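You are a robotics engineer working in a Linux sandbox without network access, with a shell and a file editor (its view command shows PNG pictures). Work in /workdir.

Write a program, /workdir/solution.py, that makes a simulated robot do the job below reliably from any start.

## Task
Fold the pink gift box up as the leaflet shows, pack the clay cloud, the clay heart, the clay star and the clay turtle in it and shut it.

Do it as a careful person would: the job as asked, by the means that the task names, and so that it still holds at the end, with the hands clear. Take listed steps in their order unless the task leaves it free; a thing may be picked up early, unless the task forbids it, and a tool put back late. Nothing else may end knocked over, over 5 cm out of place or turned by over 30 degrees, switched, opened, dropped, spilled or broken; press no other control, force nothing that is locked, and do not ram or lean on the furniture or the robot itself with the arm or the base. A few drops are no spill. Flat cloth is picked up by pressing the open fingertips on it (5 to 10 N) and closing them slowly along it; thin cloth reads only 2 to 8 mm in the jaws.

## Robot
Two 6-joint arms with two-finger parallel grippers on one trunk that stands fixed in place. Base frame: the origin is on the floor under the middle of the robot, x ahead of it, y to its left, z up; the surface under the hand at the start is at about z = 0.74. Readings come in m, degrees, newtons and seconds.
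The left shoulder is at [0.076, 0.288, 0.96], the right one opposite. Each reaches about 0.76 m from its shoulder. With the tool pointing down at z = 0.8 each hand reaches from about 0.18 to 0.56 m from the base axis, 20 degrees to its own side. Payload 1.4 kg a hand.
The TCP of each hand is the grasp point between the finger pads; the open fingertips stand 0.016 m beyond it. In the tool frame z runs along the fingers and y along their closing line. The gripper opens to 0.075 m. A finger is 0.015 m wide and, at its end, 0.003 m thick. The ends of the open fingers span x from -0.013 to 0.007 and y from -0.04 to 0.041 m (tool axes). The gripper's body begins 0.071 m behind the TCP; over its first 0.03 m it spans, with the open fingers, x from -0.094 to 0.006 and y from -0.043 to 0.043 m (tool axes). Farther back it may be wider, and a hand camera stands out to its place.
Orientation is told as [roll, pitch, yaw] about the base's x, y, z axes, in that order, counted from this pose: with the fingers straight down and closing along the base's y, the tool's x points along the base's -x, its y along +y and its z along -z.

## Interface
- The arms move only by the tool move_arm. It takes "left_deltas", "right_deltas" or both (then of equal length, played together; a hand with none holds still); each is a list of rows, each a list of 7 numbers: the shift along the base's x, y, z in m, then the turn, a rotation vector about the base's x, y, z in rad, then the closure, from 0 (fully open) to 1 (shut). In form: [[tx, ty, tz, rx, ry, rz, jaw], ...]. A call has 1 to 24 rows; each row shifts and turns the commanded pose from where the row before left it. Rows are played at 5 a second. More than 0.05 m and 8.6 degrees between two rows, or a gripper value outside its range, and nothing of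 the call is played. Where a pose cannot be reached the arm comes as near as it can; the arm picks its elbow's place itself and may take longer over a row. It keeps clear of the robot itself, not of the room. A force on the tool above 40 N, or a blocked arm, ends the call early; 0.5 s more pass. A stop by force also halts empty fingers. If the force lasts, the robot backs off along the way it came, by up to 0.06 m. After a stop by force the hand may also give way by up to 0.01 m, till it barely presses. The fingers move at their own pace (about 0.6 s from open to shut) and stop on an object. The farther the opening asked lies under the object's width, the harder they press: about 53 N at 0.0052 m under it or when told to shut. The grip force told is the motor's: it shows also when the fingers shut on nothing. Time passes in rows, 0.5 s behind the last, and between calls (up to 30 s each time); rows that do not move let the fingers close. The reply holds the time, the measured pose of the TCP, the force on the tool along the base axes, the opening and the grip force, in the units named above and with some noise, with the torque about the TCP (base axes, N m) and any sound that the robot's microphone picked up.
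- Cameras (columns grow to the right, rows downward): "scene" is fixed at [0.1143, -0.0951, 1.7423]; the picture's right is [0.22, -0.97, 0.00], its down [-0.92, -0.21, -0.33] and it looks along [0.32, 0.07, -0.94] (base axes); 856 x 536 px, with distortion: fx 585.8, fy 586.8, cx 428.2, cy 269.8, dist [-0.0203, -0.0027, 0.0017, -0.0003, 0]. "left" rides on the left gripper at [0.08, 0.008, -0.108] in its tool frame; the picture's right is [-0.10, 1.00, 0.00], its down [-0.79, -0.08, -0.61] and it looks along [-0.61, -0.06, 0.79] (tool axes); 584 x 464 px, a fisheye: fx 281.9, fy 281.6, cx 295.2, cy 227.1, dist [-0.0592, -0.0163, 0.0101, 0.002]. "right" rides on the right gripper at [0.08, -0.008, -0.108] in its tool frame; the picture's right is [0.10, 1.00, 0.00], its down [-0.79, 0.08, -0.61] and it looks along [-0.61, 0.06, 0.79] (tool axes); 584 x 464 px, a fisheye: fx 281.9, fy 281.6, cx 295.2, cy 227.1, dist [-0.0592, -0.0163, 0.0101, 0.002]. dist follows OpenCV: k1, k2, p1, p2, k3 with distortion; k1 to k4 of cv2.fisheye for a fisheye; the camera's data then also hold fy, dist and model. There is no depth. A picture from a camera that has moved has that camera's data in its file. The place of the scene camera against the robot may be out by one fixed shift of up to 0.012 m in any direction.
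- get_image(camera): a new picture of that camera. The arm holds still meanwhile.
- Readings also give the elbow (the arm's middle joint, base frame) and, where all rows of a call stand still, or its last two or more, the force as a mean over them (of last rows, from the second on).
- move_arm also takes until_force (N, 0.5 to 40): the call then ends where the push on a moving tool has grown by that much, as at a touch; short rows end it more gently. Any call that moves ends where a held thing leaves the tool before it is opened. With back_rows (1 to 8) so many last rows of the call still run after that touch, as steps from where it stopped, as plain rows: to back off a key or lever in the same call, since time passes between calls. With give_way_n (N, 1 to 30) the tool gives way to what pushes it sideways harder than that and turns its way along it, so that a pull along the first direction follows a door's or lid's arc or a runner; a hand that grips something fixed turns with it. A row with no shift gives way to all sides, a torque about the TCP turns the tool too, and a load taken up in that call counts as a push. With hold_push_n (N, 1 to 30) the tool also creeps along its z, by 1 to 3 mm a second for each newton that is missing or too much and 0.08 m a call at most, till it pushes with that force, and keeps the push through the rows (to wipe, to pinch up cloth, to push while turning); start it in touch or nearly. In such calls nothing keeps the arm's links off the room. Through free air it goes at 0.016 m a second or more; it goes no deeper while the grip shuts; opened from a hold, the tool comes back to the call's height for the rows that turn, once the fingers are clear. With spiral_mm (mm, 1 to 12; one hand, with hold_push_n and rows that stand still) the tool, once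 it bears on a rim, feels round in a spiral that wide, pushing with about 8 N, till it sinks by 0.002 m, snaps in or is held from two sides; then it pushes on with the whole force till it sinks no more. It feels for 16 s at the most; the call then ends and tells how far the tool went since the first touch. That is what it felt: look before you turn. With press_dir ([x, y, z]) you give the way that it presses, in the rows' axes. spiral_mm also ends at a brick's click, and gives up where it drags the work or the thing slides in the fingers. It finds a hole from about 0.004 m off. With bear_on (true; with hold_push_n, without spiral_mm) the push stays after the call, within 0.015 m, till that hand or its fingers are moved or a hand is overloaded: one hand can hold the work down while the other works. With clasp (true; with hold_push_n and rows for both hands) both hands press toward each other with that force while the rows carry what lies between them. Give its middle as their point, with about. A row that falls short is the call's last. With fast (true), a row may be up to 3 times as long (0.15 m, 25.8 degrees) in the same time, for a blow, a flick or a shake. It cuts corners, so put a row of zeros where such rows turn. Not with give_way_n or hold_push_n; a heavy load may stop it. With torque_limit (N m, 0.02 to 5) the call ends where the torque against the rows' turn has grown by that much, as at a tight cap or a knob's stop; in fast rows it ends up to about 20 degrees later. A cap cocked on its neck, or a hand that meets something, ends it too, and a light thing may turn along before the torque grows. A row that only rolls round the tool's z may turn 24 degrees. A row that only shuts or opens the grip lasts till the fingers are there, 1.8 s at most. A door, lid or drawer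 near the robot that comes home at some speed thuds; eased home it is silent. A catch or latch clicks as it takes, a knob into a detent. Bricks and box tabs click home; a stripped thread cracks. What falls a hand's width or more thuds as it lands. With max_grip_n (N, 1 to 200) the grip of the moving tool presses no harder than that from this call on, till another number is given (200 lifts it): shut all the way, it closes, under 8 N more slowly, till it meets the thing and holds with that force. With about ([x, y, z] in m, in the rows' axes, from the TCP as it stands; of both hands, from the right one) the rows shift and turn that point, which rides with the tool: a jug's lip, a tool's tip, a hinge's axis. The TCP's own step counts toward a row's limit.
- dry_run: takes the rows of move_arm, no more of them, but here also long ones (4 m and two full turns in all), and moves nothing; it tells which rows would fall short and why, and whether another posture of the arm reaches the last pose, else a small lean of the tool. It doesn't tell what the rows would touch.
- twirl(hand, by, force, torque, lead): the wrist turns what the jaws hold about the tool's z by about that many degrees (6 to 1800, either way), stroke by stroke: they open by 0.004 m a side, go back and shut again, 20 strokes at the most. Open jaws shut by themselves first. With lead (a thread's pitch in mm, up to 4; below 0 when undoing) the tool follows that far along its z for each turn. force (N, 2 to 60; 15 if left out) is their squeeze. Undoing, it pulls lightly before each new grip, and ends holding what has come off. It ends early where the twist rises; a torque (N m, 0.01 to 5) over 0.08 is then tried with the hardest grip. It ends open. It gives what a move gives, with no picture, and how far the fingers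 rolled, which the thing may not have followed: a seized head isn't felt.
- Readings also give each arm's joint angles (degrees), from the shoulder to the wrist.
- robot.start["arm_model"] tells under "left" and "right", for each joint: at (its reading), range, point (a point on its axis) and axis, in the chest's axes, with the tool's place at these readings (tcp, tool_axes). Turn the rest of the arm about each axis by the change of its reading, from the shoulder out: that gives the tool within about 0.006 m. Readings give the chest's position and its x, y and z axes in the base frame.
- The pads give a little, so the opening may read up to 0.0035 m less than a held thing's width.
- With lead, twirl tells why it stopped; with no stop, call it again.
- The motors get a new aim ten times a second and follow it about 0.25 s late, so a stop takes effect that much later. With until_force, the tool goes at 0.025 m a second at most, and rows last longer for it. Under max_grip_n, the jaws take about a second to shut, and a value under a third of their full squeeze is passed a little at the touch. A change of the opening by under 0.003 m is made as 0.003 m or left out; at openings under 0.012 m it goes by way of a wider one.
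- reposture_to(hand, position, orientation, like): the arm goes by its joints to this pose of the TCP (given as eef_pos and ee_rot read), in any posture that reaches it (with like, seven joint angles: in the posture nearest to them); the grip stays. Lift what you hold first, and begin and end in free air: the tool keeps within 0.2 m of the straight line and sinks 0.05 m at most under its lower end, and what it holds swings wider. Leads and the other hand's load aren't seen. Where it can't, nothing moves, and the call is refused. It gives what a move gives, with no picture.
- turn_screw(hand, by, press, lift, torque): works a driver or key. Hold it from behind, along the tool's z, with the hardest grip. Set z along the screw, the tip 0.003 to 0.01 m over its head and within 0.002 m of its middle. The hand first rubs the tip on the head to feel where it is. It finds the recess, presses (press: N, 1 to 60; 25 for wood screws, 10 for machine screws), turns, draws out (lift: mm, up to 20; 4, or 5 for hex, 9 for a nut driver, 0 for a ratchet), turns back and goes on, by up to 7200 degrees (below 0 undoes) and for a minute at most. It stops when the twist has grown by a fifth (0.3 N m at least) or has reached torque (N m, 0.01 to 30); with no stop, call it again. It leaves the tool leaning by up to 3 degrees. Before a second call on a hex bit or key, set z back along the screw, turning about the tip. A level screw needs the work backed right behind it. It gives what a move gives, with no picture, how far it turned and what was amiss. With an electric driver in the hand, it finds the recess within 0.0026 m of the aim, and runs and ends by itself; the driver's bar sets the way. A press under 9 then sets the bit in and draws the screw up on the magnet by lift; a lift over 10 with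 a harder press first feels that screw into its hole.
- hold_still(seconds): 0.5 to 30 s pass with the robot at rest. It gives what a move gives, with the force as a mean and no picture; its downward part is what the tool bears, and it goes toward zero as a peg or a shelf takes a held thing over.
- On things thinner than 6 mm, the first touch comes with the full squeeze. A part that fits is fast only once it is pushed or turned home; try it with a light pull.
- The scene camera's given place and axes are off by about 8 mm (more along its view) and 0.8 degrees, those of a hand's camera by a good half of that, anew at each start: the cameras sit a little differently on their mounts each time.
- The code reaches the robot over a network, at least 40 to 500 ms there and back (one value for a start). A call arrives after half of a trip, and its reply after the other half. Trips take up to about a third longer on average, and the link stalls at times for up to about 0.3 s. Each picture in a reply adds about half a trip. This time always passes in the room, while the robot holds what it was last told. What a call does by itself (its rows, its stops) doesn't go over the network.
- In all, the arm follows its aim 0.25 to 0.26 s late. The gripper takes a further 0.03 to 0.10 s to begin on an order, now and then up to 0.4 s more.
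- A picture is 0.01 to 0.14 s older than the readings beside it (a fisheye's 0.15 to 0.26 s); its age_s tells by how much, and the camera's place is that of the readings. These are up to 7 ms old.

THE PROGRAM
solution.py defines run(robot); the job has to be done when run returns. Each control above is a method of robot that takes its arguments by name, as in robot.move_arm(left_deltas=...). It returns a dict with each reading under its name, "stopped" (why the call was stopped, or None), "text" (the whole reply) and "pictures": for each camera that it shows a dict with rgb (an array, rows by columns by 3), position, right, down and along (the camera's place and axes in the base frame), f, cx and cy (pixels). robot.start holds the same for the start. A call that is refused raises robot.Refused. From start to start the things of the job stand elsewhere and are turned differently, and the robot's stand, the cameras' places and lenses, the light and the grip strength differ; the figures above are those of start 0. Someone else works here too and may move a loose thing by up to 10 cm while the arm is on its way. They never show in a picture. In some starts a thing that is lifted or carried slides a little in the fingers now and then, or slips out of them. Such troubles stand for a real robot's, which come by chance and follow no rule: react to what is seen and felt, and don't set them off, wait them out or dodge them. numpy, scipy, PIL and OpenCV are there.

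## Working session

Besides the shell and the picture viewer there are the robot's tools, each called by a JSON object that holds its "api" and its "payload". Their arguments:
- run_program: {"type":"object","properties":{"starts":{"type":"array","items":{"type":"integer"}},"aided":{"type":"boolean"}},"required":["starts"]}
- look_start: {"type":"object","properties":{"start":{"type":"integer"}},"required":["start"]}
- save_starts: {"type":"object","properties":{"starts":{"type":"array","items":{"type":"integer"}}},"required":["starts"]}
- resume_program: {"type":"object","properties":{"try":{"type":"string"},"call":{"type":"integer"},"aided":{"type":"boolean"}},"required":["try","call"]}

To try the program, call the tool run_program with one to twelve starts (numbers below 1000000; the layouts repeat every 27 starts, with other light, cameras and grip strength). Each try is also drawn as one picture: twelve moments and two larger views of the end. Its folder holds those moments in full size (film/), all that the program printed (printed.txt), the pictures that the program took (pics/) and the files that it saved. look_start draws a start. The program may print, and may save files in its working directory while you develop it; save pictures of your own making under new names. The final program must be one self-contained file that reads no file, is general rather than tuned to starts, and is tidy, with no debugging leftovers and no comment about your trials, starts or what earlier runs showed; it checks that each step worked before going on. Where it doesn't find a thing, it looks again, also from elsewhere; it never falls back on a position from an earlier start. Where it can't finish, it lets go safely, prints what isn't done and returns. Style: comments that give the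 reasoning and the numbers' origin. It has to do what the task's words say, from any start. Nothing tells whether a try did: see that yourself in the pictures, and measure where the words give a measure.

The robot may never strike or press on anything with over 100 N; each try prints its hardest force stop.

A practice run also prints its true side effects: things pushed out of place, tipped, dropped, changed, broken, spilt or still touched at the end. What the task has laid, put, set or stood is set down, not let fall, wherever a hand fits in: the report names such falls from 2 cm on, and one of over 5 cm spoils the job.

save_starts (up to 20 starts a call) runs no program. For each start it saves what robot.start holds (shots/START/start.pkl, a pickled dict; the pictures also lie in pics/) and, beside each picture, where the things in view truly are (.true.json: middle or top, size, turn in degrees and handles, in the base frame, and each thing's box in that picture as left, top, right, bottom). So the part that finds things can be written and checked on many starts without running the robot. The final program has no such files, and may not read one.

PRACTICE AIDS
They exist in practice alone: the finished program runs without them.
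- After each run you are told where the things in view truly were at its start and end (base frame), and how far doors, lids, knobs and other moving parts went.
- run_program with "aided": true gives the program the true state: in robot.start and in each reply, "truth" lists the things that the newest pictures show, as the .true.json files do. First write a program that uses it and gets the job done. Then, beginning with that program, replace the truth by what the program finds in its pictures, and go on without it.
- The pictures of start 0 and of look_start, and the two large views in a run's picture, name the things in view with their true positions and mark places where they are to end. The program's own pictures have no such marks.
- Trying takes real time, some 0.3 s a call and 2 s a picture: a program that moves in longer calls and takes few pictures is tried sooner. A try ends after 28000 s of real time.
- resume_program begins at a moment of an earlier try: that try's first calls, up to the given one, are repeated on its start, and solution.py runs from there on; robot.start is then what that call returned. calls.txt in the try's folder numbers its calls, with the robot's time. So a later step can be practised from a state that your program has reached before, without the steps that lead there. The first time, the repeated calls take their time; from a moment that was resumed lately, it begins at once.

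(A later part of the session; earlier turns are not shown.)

View /tmp/inside_078.png

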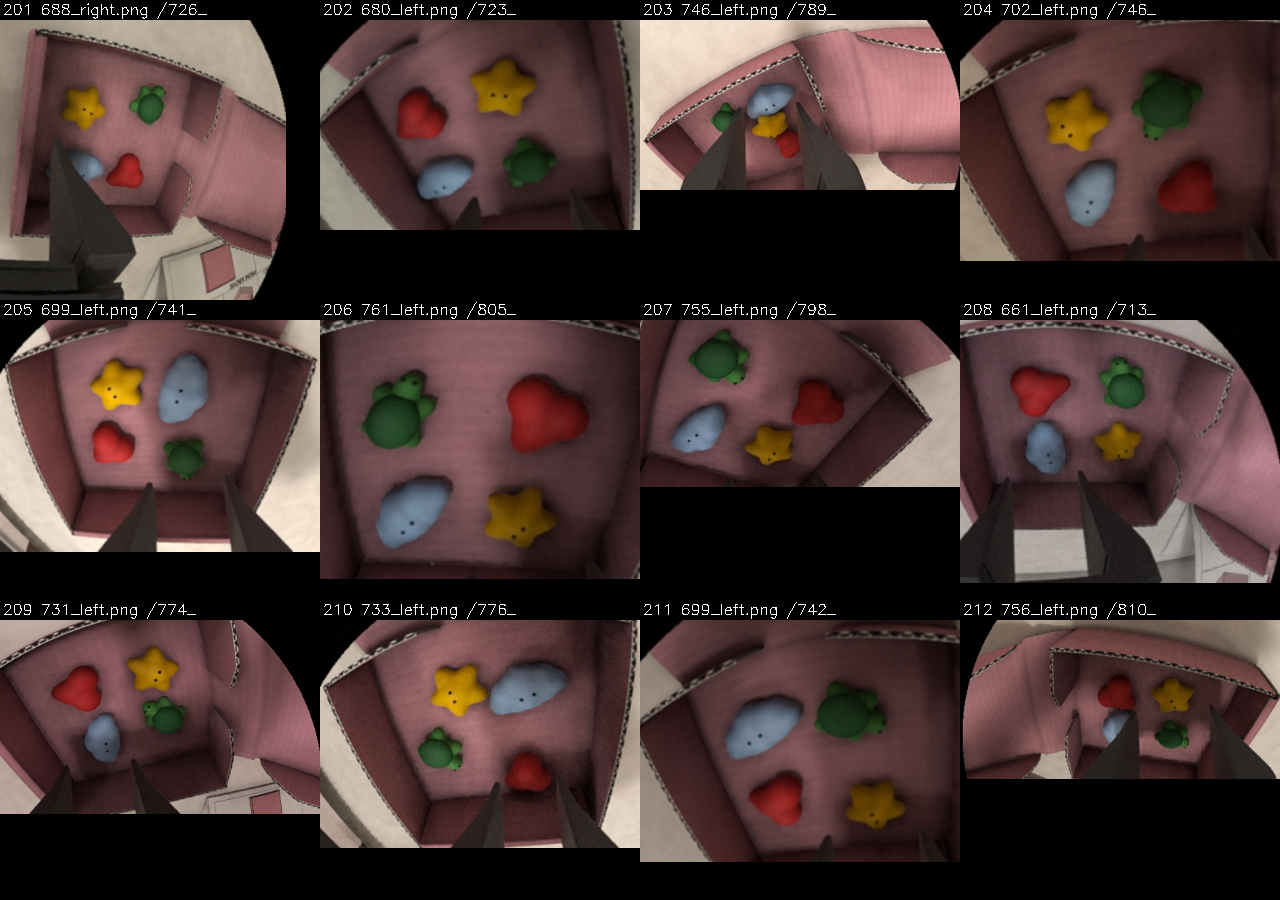

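View /tmp/ends.png

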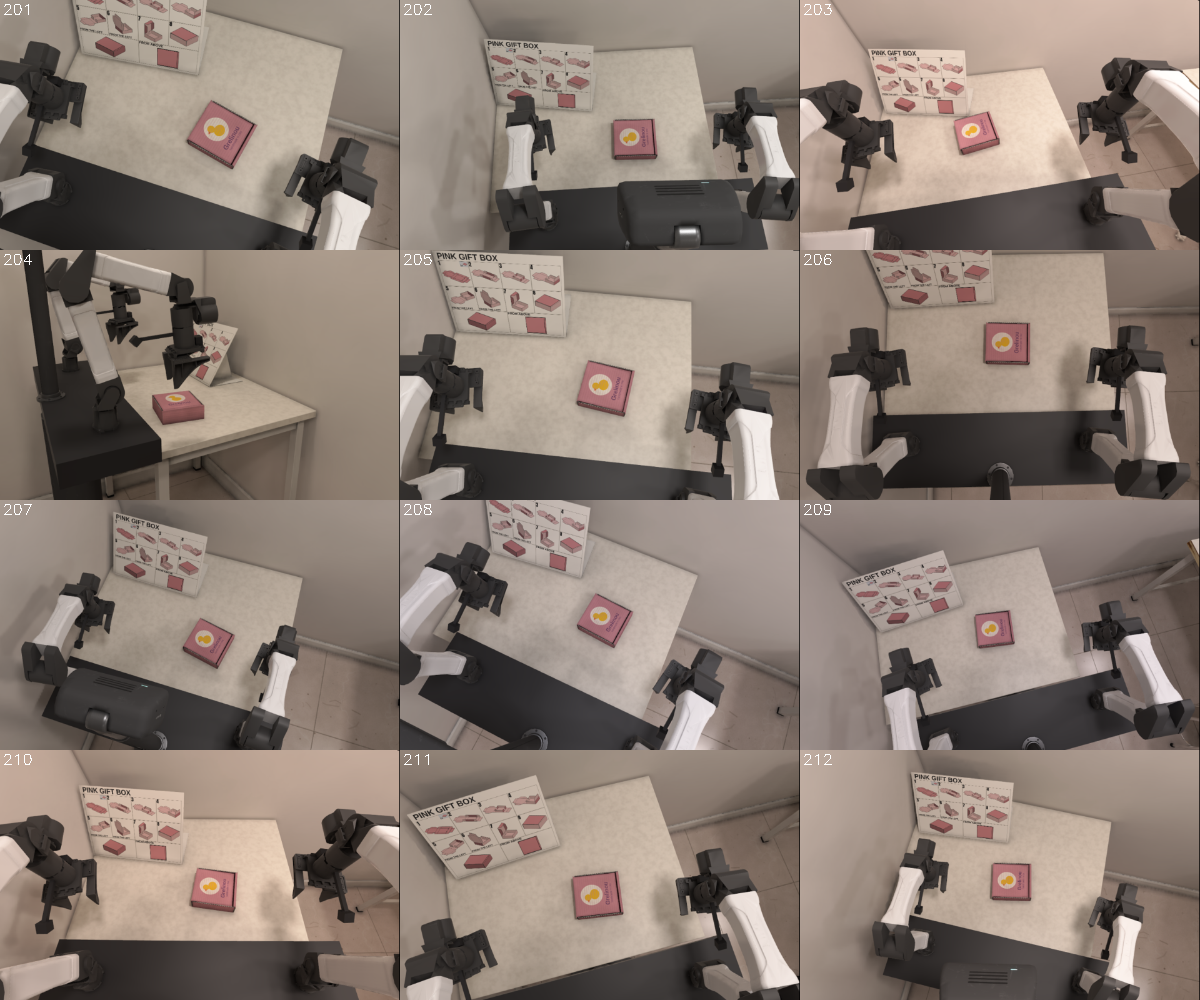

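{"api": "run_program", "payload": {"starts": [213,214,215]}}

```text
start 213: the program ran to its end; ended at 573 s after 317 calls; force stops 0; side effects: none; picture: runs/079_start213/film.png
truly, at the start (base frame, m): pink gift box middle [0.448, -0.052, 0.741], turned -128.0 degrees; clay cloud middle [0.507, 0.192, 0.749], turned 179.0 degrees; pink gift box inside top [0.449, -0.053, 0.743], turned -128.0 degrees; clay heart middle [0.35, 0.168, 0.749], turned -179.0 degrees; clay star middle [0.32, -0.261, 0.749], turned -156.0 degrees; clay turtle middle [0.631, -0.358, 0.749], turned -152.0 degrees; pink gift box inner wall middle [0.318, 0.05, 0.741], turned to 0.0 degrees (shut 90.0, open 0.0); pink gift box right side middle [0.385, -0.132, 0.741], turned to -0.0 degrees (shut 90.0, open 0.0); pink gift box wall top middle [0.341, 0.032, 0.741], turned to -0.0 degrees (shut 90.0, open 0.0); pink gift box front wall middle [0.364, 0.014, 0.741], turned to -0.0 degrees (shut 90.0, open 0.0); pink gift box left front ear middle [0.426, 0.095, 0.741], turned to -0.0 degrees (shut 90.0, open 0.0); pink gift box right back ear middle [0.469, -0.198, 0.741], turned to 0.0 degrees (shut 90.0, open 0.0); pink gift box right front ear middle [0.301, -0.066, 0.741], turned to -0.0 degrees (shut 90.0, open 0.0); pink gift box back wall middle [0.532, -0.118, 0.741], turned to -0.0 degrees (shut 90.0, open 0.0); pink gift box left side middle [0.511, 0.029, 0.741], turned to -0.0 degrees (shut 90.0, open 0.0); pink gift box right lid wing middle [0.559, -0.255, 0.741], turned to 0.0 degrees (shut 90.0, open 0.0)
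truly, at the end (base frame, m): pink gift box middle [0.447, -0.052, 0.742], turned -128.0 degrees; clay cloud middle [0.345, 0.373, 0.749], turned 120.0 degrees; pink gift box inside top [0.448, -0.053, 0.743], turned -128.0 degrees; clay heart middle [0.266, 0.326, 0.749], turned 91.0 degrees; clay star middle [0.22, -0.294, 0.749], turned 178.0 degrees; clay turtle middle [0.424, 0.373, 0.749], turned 4.0 degrees; pink gift box right side middle [0.384, -0.133, 0.742], turned to 0.0 degrees (shut 90.0, open 0.0); pink gift box right back ear middle [0.468, -0.198, 0.742], turned to 0.0 degrees (shut 90.0, open 0.0); pink gift box right front ear middle [0.299, -0.066, 0.742], turned to 0.0 degrees (shut 90.0, open 0.0); pink gift box inner wall middle [0.317, 0.049, 0.742], turned to -0.0 degrees (shut 90.0, open 0.0); pink gift box left front ear middle [0.425, 0.094, 0.742], turned to 0.0 degrees (shut 90.0, open 0.0); pink gift box wall top middle [0.34, 0.032, 0.742], turned to -0.0 degrees (shut 90.0, open 0.0); pink gift box front wall middle [0.362, 0.014, 0.742], turned to 0.0 degrees (shut 90.0, open 0.0); pink gift box right lid wing middle [0.558, -0.255, 0.742], turned to 0.0 degrees (shut 90.0, open 0.0); pink gift box back wall middle [0.531, -0.118, 0.742], turned to 0.0 degrees (shut 90.0, open 0.0); pink gift box left side middle [0.51, 0.028, 0.742], turned to 0.0 degrees (shut 90.0, open 0.0)
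truly, parts that move: pink gift box inner wall turns from 90 (shut) to 0 (open) degrees: 0 at the start, 0 to 0 on the way, -0 at the end; pink gift box right side turns from 90 (shut) to 0 (open) degrees: -0 at the start, -0 to -0 on the way, 0 at the end; pink gift box wall top turns from 90 (shut) to 0 (open) degrees: -0 at the start, -0 to -0 on the way, -0 at the end; pink gift box front wall turns from 90 (shut) to 0 (open) degrees: -0 at the start, -0 to -0 on the way, 0 at the end; pink gift box left front ear turns from 90 (shut) to 0 (open) degrees: -0 at the start, -0 to -0 on the way, 0 at the end; pink gift box right back ear turns from 90 (shut) to 0 (open) degrees: 0 at the start, 0 to 0 on the way, 0 at the end; pink gift box right front ear turns from 90 (shut) to 0 (open) degrees: -0 at the start, -0 to -0 on the way, 0 at the end; pink gift box back wall turns from 90 (shut) to 0 (open) degrees: -0 at the start, -0 to -0 on the way, 0 at the end
Trouble in putting the star aside: stopped in row 11 (right hand): the held thing left the tool; the commanded pose is now the measured one
Trouble in putting the star aside: the star is not where it was seen
Trouble in putting the star aside: the star is not where it was seen
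Trouble in putting the star aside: the star has not come along
Trouble in putting the star aside: the star has not come along
Trouble in putting the star aside: the star has not come along
Trouble in putting the star aside: the star is not in the right hand
Not done: putting the star aside, and what follows it.

start 214: the program ran to its end; ended at 1861 s after 761 calls; force stops 0; side effects: none; picture: runs/079_start214/film.png
truly, at the start (base frame, m): pink gift box middle [0.336, -0.076, 0.741], turned -82.0 degrees; clay cloud middle [0.329, 0.125, 0.749], turned 164.0 degrees; pink gift box inside top [0.337, -0.075, 0.743], turned -82.0 degrees; clay heart middle [0.497, 0.18, 0.749], turned 4.0 degrees; clay star middle [0.621, -0.261, 0.749], turned 87.0 degrees; clay turtle middle [0.431, -0.302, 0.749], turned -138.0 degrees; pink gift box right side middle [0.35, -0.177, 0.741], turned to -0.0 degrees (shut 90.0, open 0.0); pink gift box right front ear middle [0.244, -0.192, 0.741], turned to -0.0 degrees (shut 90.0, open 0.0); pink gift box left side middle [0.322, 0.025, 0.741], turned to -0.0 degrees (shut 90.0, open 0.0); pink gift box left front ear middle [0.215, 0.01, 0.741], turned to -0.0 degrees (shut 90.0, open 0.0); pink gift box right back ear middle [0.456, -0.162, 0.741], turned to 0.0 degrees (shut 90.0, open 0.0); pink gift box front wall middle [0.23, -0.091, 0.741], turned to -0.0 degrees (shut 90.0, open 0.0); pink gift box wall top middle [0.201, -0.095, 0.741], turned to -0.0 degrees (shut 90.0, open 0.0); pink gift box left back ear middle [0.427, 0.04, 0.741], turned to 0.0 degrees (shut 90.0, open 0.0); pink gift box back wall middle [0.442, -0.061, 0.741], turned to -0.0 degrees (shut 90.0, open 0.0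); pink gift box inner wall middle [0.173, -0.099, 0.741], turned to 0.0 degrees (shut 90.0, open 0.0)
truly, at the end (base frame, m): pink gift box left back ear middle [0.403, 0.066, 0.767], turned to 89.5 degrees (shut 90.0, open 0.0); pink gift box wall top middle [0.441, -0.094, 0.793], turned to 81.0 degrees (shut 90.0, open 0.0); pink gift box front wall middle [0.441, -0.097, 0.767], turned to 89.5 degrees (shut 90.0, open 0.0); pink gift box inner wall middle [0.441, -0.09, 0.768], turned to 98.1 degrees (shut 90.0, open 0.0); pink gift box lid flap middle [0.442, -0.086, 0.77], turned to 86.9 degrees (shut 90.0, open 0.0); pink gift box back wall middle [0.451, 0.067, 0.767], turned to 87.6 degrees (shut 90.0, open 0.0); pink gift box left lid wing middle [0.375, -0.007, 0.772], turned to 92.8 degrees (shut 90.0, open 0.0); pink gift box left side middle [0.37, -0.011, 0.767], turned to 89.8 degrees (shut 90.0, open 0.0); pink gift box lid middle [0.446, -0.008, 0.792], turned to 92.9 degrees (shut 90.0, open 0.0); box leaflet middle [0.667, 0.321, 0.873], turned -92.0 degrees
truly, parts that move: pink gift box right side turns from 90 (shut) to 0 (open) degrees: -0 at the start, -0 to 146.7 on the way, 89.6 at the end; pink gift box right front ear turns from 90 (shut) to 0 (open) degrees: -0 at the start, -23.7 to 141.2 on the way, 89.6 at the end; pink gift box left side turns from 90 (shut) to 0 (open) degrees: -0 at the start, -0 to 140.2 on the way, 89.8 at the end; pink gift box left front ear turns from 90 (shut) to 0 (open) degrees: -0 at the start, -11.6 to 141.9 on the way, 89.6 at the end; pink gift box right back ear turns from 90 (shut) to 0 (open) degrees: 0 at the start, -24 to 152.2 on the way, 89.5 at the end; pink gift box front wall turns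 from 90 (shut) to 0 (open) degrees: -0 at the start, -3 to 92.3 on the way, 89.5 at the end; pink gift box wall top turns from 90 (shut) to 0 (open) degrees: -0 at the start, -0 to 97.5 on the way, 81 at the end; pink gift box left back ear turns from 90 (shut) to 0 (open) degrees: 0 at the start, -11.6 to 150.4 on the way, 89.5 at the end
Trouble in putting the star aside: the star has not come along
Trouble in putting the turtle aside: stopped in row 5 (left hand): the held thing left the tool; the commanded pose is now the measured one
The box is folded, packed and shut.

start 215: the program ran to its end; ended at 1490 s after 710 calls; force stops 0; side effects: none; picture: runs/079_start215/film.png
truly, at the start (base frame, m): pink gift box middle [0.341, -0.169, 0.741], turned -85.0 degrees; clay cloud middle [0.344, 0.032, 0.749], turned 142.0 degrees; pink gift box inside top [0.343, -0.169, 0.743], turned -85.0 degrees; clay heart middle [0.407, 0.123, 0.749], turned 57.0 degrees; clay star middle [0.391, -0.394, 0.749], turned -97.0 degrees; clay turtle middle [0.704, -0.396, 0.749], turned -169.0 degrees; pink gift box left side middle [0.333, -0.067, 0.741], turned to -0.0 degrees (shut 90.0, open 0.0); pink gift box left front ear middle [0.225, -0.077, 0.741], turned to -0.0 degrees (shut 90.0, open 0.0); pink gift box left back ear middle [0.439, -0.059, 0.741], turned to 0.0 degrees (shut 90.0, open 0.0); pink gift box right front ear middle [0.243, -0.28, 0.741], turned to -0.0 degrees (shut 90.0, open 0.0); pink gift box right side middle [0.35, -0.271, 0.741], turned to -0.0 degrees (shut 90.0, open 0.0); pink gift box front wall middle [0.234, -0.178, 0.741], turned to -0.0 degrees (shut 90.0, open 0.0); pink gift box wall top middle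 [0.206, -0.181, 0.741], turned to -0.0 degrees (shut 90.0, open 0.0); pink gift box inner wall middle [0.177, -0.183, 0.741], turned to 0.0 degrees (shut 90.0, open 0.0); pink gift box right back ear middle [0.456, -0.262, 0.741], turned to 0.0 degrees (shut 90.0, open 0.0); pink gift box back wall middle [0.448, -0.16, 0.741], turned to -0.0 degrees (shut 90.0, open 0.0)
truly, at the end (base frame, m): pink gift box middle [0.393, -0.099, 0.741], turned -16.0 degrees; pink gift box wall top middle [0.371, -0.174, 0.793], turned to 86.6 degrees (shut 90.0, open 0.0); pink gift box front wall middle [0.371, -0.177, 0.767], turned to 89.5 degrees (shut 90.0, open 0.0); pink gift box lid flap middle [0.374, -0.166, 0.772], turned to 87.4 degrees (shut 90.0, open 0.0); pink gift box inner wall middle [0.373, -0.17, 0.768], turned to 92.6 degrees (shut 90.0, open 0.0); pink gift box left lid wing middle [0.326, -0.075, 0.773], turned to 92.2 degrees (shut 90.0, open 0.0); pink gift box left side middle [0.32, -0.077, 0.767], turned to 90.2 degrees (shut 90.0, open 0.0); pink gift box lid middle [0.395, -0.092, 0.793], turned to 92.3 degrees (shut 90.0, open 0.0); pink gift box right side middle [0.467, -0.12, 0.767], turned to 89.9 degrees (shut 90.0, open 0.0); pink gift box left back ear middle [0.369, -0.01, 0.767], turned to 89.5 degrees (shut 90.0, open 0.0); pink gift box back wall middle [0.416, -0.019, 0.767], turned to 87.5 degrees (shut 90.0, open 0.0); box leaflet middle [0.658, 0.216, 0.873], turned -83.0 degrees
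truly, parts that move: pink gift box left side turns from 90 (shut) to 0 (open) degrees: -0 at the start, -0 to 155.3 on the way, 90.2 at the end; pink gift box left front ear turns from 90 (shut) to 0 (open) degrees: -0 at the start, -60.8 to 142.8 on the way, 89.6 at the end; pink gift box left back ear turns from 90 (shut) to 0 (open) degrees: 0 at the start, -60.7 to 151.5 on the way, 89.5 at the end; pink gift box right front ear turns from 90 (shut) to 0 (open) degrees: -0 at the start, -25.5 to 142 on the way, 89.6 at the end; pink gift box right side turns from 90 (shut) to 0 (open) degrees: -0 at the start, -0.2 to 147.4 on the way, 89.9 at the end; pink gift box front wall turns from 90 (shut) to 0 (open) degrees: -0 at the start, -2.1 to 90.6 on the way, 89.5 at the end; pink gift box wall top turns from 90 (shut) to 0 (open) degrees: -0 at the start, -0 to 97.5 on the way, 86.6 at the end; pink gift box inner wall turns from 90 (shut) to 0 (open) degrees: 0 at the start, 0 to 107.6 on the way, 92.6 at the end
The box is folded, packed and shut.
```

```bash
cd /workdir; cmp solution.py old/solution_077.py && echo same; grep -nE "open\(|imwrite|pickle|np\.(load|save)|truth|PEEK|TODO|XXX|debug|os\.|sys\." solution.py | head -20; echo ---; grep -niE "\b(trial|tried|earlier run|runs? [0-9]|start [0-9]|layout|practice|logged|seen in)\b" solution.py | head -20; echo ---; grep -n "print(" solution.py; sed -n 1,60p solution.py; python3 -m pyflakes solution.py 2>/dev/null | head
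```

```text
same
---
688:# Where creases may have come to rest when their step went wrong; those that are worked together are tried together.
1013:        """Creases that are all but unknown are tried at each of their likely rests."""
---
2734:                print(f"Trouble in {name}: {trouble}")
2751:    print(f"Not done: {undone}, and what follows it." if undone else "The box is folded, packed and shut.")
"""Folds the gift box as its leaflet shows, packs the four clay figures into it and shuts it.

The card is modelled as stiff panels on springy creases. Its place and crease angles are fitted to the pictures before
and after each step, and the next step follows from what is seen; so a step that did not take is simply done again.
For each step a planner picks the hands, their grips, and the place on the table that the card is slid to first.
The joints are soft, so a force is made by asking for a pose beyond the one that is meant.
"""
import collections
import contextlib
import itertools
import re

import cv2
import numpy as np
from scipy import ndimage
from scipy.spatial.distance import cdist
from scipy.spatial.transform import Rotation

# ---------------------------------------------------------------------------
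# Geometry. Lengths are in m, poses are 4 x 4 matrices; most functions also
# take whole arrays of them.
# ---------------------------------------------------------------------------
AHEAD, LEFT, UP = np.eye(3)
TOOL_DOWN = np.diag([-1.0, 1.0, -1.0])  # the tool's axes at roll = pitch = yaw = 0


class Trouble(Exception):
    """A step cannot go on as planned."""


    """A step has been brought nearer, and is to be planned anew."""


def turn(rotvec):
    return cv2.Rodrigues(np.asarray(rotvec, float))[0]


def rotvec(matrix):
    return Rotation.from_matrix(matrix).as_rotvec()


def about(axis, degrees):
    turns = Rotation.from_rotvec(np.outer(np.radians(degrees), axis))
    return turns.as_matrix().reshape(np.shape(degrees) + (3, 3))


def pose(rotation, position=(0, 0, 0)):
    out = np.zeros(np.broadcast_shapes(np.shape(rotation)[:-2], np.shape(position)[:-1]) + (4, 4))
    out[..., :3, :3], out[..., :3, 3], out[..., 3, 3] = rotation, position, 1
    return out


def shift(vector):
    return pose(np.eye(3), vector)


def inverse(frame):
    return np.linalg.inv(frame)
```

```bash
cd /workdir; cmp solution.py old/solution_077.py && echo same; ls runs/079_start213/pics | grep png | tr '\n' ' '; wc -l src/*.py; grep -n "def \|^class " src/*.py | grep -n -i "e_\|f_\|g_" | tail -150
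```

```text
same
000_left.png 000_right.png 000_scene.png 003_scene.png 006_left.png 010_left.png 014_left.png 017_left.png 021_left.png 025_left.png 030_right.png 034_right.png 038_right.png 041_right.png 045_right.png 049_right.png 054_left.png 069_left.png 073_left.png 088_left.png 093_right.png 096_right.png 109_scene.png 112_left.png 117_right.png 122_right.png 130_right.png 133_right.png 141_scene.png 144_left.png 149_right.png 153_right.png 165_right.png 168_right.png 185_right.png 188_right.png 203_right.png 207_left.png 223_left.png 227_right.png 235_right.png 238_right.png 245_scene.png 248_left.png 252_right.png 257_right.png 264_right.png 273_scene.png 276_left.png 280_right.png 284_right.png 292_right.png 299_scene.png 302_left.png 306_right.png 310_right.png 318_right.png 322_scene.png 325_left.png 329_right.png 333_right.png 348_scene.png 351_left.png 355_right.png    196 src/a_base.py
   149 src/b_card.py
   323 src/c_arm.py
   530 src/d_sight.py
   515 src/e_work.py
   599 src/f_steps.py
   439 src/g_job.py
  2751 total
33:src/b_card.py:89:def place_at(x, y, heading):
127:src/e_work.py:16:def places_around(frame):
128:src/e_work.py:26:def flood(free, start):
129:src/e_work.py:37:def flooded_path(steps, start, goal):
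130:src/e_work.py:48:def pinch(name, along, out, slant, flip):
131:src/e_work.py:58:def upright(tip, yaw, lean=0.0, toward=None):
132:src/e_work.py:65:def parking(arm):
133:src/e_work.py:70:class Way:
134:src/e_work.py:73:    def __init__(self, arm, tools, shapes, opening=0.003, touches=(), cost=0.0, **details):
135:src/e_work.py:86:class Worker(Sight):
136:src/e_work.py:89:    def __init__(self, robot):
137:src/e_work.py:94:    def in_box(self, place):
138:src/e_work.py:97:    def packed(self):
139:src/e_work.py:100:    def figure_balls(self, *but):
140:src/e_work.py:104:    def margin(self, arm, tools):
141:src/e_work.py:114:    def card_margin(self, shapes, frames, berth=0.02, passing=False):
142:src/e_work.py:131:    def own_margin(self, way):
143:src/e_work.py:140:    def margins(self, way, frames):
144:src/e_work.py:158:    def joint_margin(self, ways, shapes, frame):
145:src/e_work.py:195:    def robot_allows(self, ways, frame):
146:src/e_work.py:211:    def holds(self, way):
147:src/e_work.py:214:    def taking_margin(self, way, frame):
148:src/e_work.py:223:    def roomy_places(self):
149:src/e_work.py:230:    def slides(self, grips):
150:src/e_work.py:241:    def choose(self, ways, helps=(), slides=(), heading=np.inf, berth=0.02):
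151:src/e_work.py:256:        def rated(candidates):
152:src/e_work.py:284:    def best_of(planner, choices):
153:src/e_work.py:293:    def shape(self):
154:src/e_work.py:297:    def wall_grips(self, walls, shapes=None):
155:src/e_work.py:311:    def any_slides(self):
156:src/e_work.py:320:    def travel(self, arm, tool, opening=None, load=(), card=None):
157:src/e_work.py:329:        def clearance(joints):
158:src/e_work.py:350:    def park(self, *arms):
159:src/e_work.py:355:    def look_round(self):
160:src/e_work.py:380:    def on_card(self, aim):
161:src/e_work.py:383:    def hover(self, arm, tool, opening):
162:src/e_work.py:392:    def clamp(self, arm, aim=None):
163:src/e_work.py:399:    def check_grip(arm):
164:src/e_work.py:403:    def open_and_leave(self, arm):
165:src/e_work.py:409:    def let_go(self):
166:src/e_work.py:415:    def take(self, way):
167:src/e_work.py:425:    def bring(self, plan):
168:src/e_work.py:439:            def toll(slide):
169:src/e_work.py:452:    def slide(self, way, frames):
170:src/e_work.py:463:    def plan_shove(self, frames):
171:src/e_work.py:478:    def shove(self, frames):
172:src/e_work.py:501:    def presses(self, spots, shapes, newtons, height=0.005):
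173:src/e_work.py:510:    def press(self, way):
174:src/e_work.py:514:    def lift_off(self, *arms):
175:src/f_steps.py:14:def ray(degrees):
176:src/f_steps.py:20:class Stance:
177:src/f_steps.py:23:    def __init__(self, name, facing, lean, along=0.0):
178:src/f_steps.py:27:    def aim(self, place, rise, finger=0.0, force=(0, 0, 0), opening=None):
179:src/f_steps.py:41:    def at_edge(self, angle, force=(0, 0, 0), off=(0, 0, 0)):
180:src/f_steps.py:46:    def lifting(self, angle, squeeze):
181:src/f_steps.py:51:def propped(shape, name, angle):
182:src/f_steps.py:59:def treading(way, opening, height=0.0, newtons=0.0):
183:src/f_steps.py:78:def curl_steps(front, turned):
184:src/f_steps.py:90:def curl(stance, front, turned, out, rise, opening):
185:src/f_steps.py:97:def lid_at(shape, swing):
186:src/f_steps.py:110:def fork(stance, shape, swing, opening, out=0.042, slant=SLANT):
187:src/f_steps.py:122:class Folder(Worker):
188:src/f_steps.py:123:    def plan_first_side(self, name, held, slides):
189:src/f_steps.py:144:    def first_side(self):
190:src/f_steps.py:171:    def prop_up(self, way, helper):
191:src/f_steps.py:173:        def edge(*where, **more):
192:src/f_steps.py:193:    def fold_side(self, arm, name, now):
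193:src/f_steps.py:215:        def aims(first, last, down):
194:src/f_steps.py:234:    def pinch_ways(self, name, grips, paths, costs=None, twisted=False, touches=()):
195:src/f_steps.py:251:    def tilting(self, ways, lifted):
196:src/f_steps.py:261:    def follow(self, way, shapes, **options):
197:src/f_steps.py:268:    def holding(self, shapes):
198:src/f_steps.py:277:    def pinch_first(self, way):
199:src/f_steps.py:297:    def usher(self, way):
200:src/f_steps.py:302:        def tread(*details):
201:src/f_steps.py:311:    def plan_crease(self, ways, walls, slides=None):
202:src/f_steps.py:315:    def crease(self, plan, strained=()):
203:src/f_steps.py:329:    def scoop(self, name):
204:src/f_steps.py:352:    def side(self, name):
205:src/f_steps.py:362:    def ears(self, names):
206:src/f_steps.py:366:        def plan(name):
207:src/f_steps.py:389:    def raise_front(self):
208:src/f_steps.py:400:    def front(self):
209:src/f_steps.py:428:    def lock(self, arm, stance):
210:src/f_steps.py:430:        def wall(inward, height, down=0, opening=0):
211:src/f_steps.py:478:    def back(self):
212:src/f_steps.py:489:    def wing(self, name):
213:src/f_steps.py:507:    def flap(self):
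214:src/f_steps.py:523:    def shut(self):
215:src/f_steps.py:540:        def lead(swing, opening, out=0.042, more=0.0):
216:src/f_steps.py:584:    def press_lid(self):
217:src/f_steps.py:596:    def check_lid(self):
218:src/g_job.py:13:def grasps(places, yaws, lean):
219:src/g_job.py:20:def remoteness(places):
220:src/g_job.py:25:def raised(tool, height):
221:src/g_job.py:31:def over(tool):
222:src/g_job.py:36:class Packer(Folder):
223:src/g_job.py:37:    def __init__(self, robot):
224:src/g_job.py:45:    def best_pose(self, arm, name, tools, opening, costs):
225:src/g_job.py:64:    def plan_rake(self, name, arm, out, angle, pull):
226:src/g_job.py:75:    def plan_straddle(self, name, arm, out, angle, pull):
227:src/g_job.py:77:        def onward(tools, distance):
228:src/g_job.py:89:    def plan_drag(self, name):
229:src/g_job.py:115:    def look_at(self, name, plan, opening):
230:src/g_job.py:133:    def drag(self, name):
231:src/g_job.py:159:    def plan_grasp(self, name, arm, lean):
232:src/g_job.py:165:    def plan_carry(self, name, spots, costs, arms):
233:src/g_job.py:179:    def carry(self, name, targets):
234:src/g_job.py:181:        def within_reach():
235:src/g_job.py:218:    def touch_down(self, arm, tool):
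236:src/g_job.py:223:    def check_figure(arm, name):
237:src/g_job.py:227:    def way_room(self, places):
238:src/g_job.py:233:    def put_aside(self, name):
239:src/g_job.py:235:        def targets():
240:src/g_job.py:255:    def pack(self, name):
241:src/g_job.py:268:        def targets():
242:src/g_job.py:283:class Job(Packer):
243:src/g_job.py:284:    def __init__(self, robot):
244:src/g_job.py:288:    def views(self, arm):
245:src/g_job.py:295:    def survey(self):
246:src/g_job.py:310:    def search(self):
247:src/g_job.py:321:    def bounds(self, printed, pictures):
248:src/g_job.py:335:    def withdraw(self):
249:src/g_job.py:351:    def in_turn(self, step, way):
250:src/g_job.py:353:        def rank(name):
251:src/g_job.py:360:    def next_step(self):
252:src/g_job.py:407:    def work(self):
253:src/g_job.py:431:def run(robot):
```

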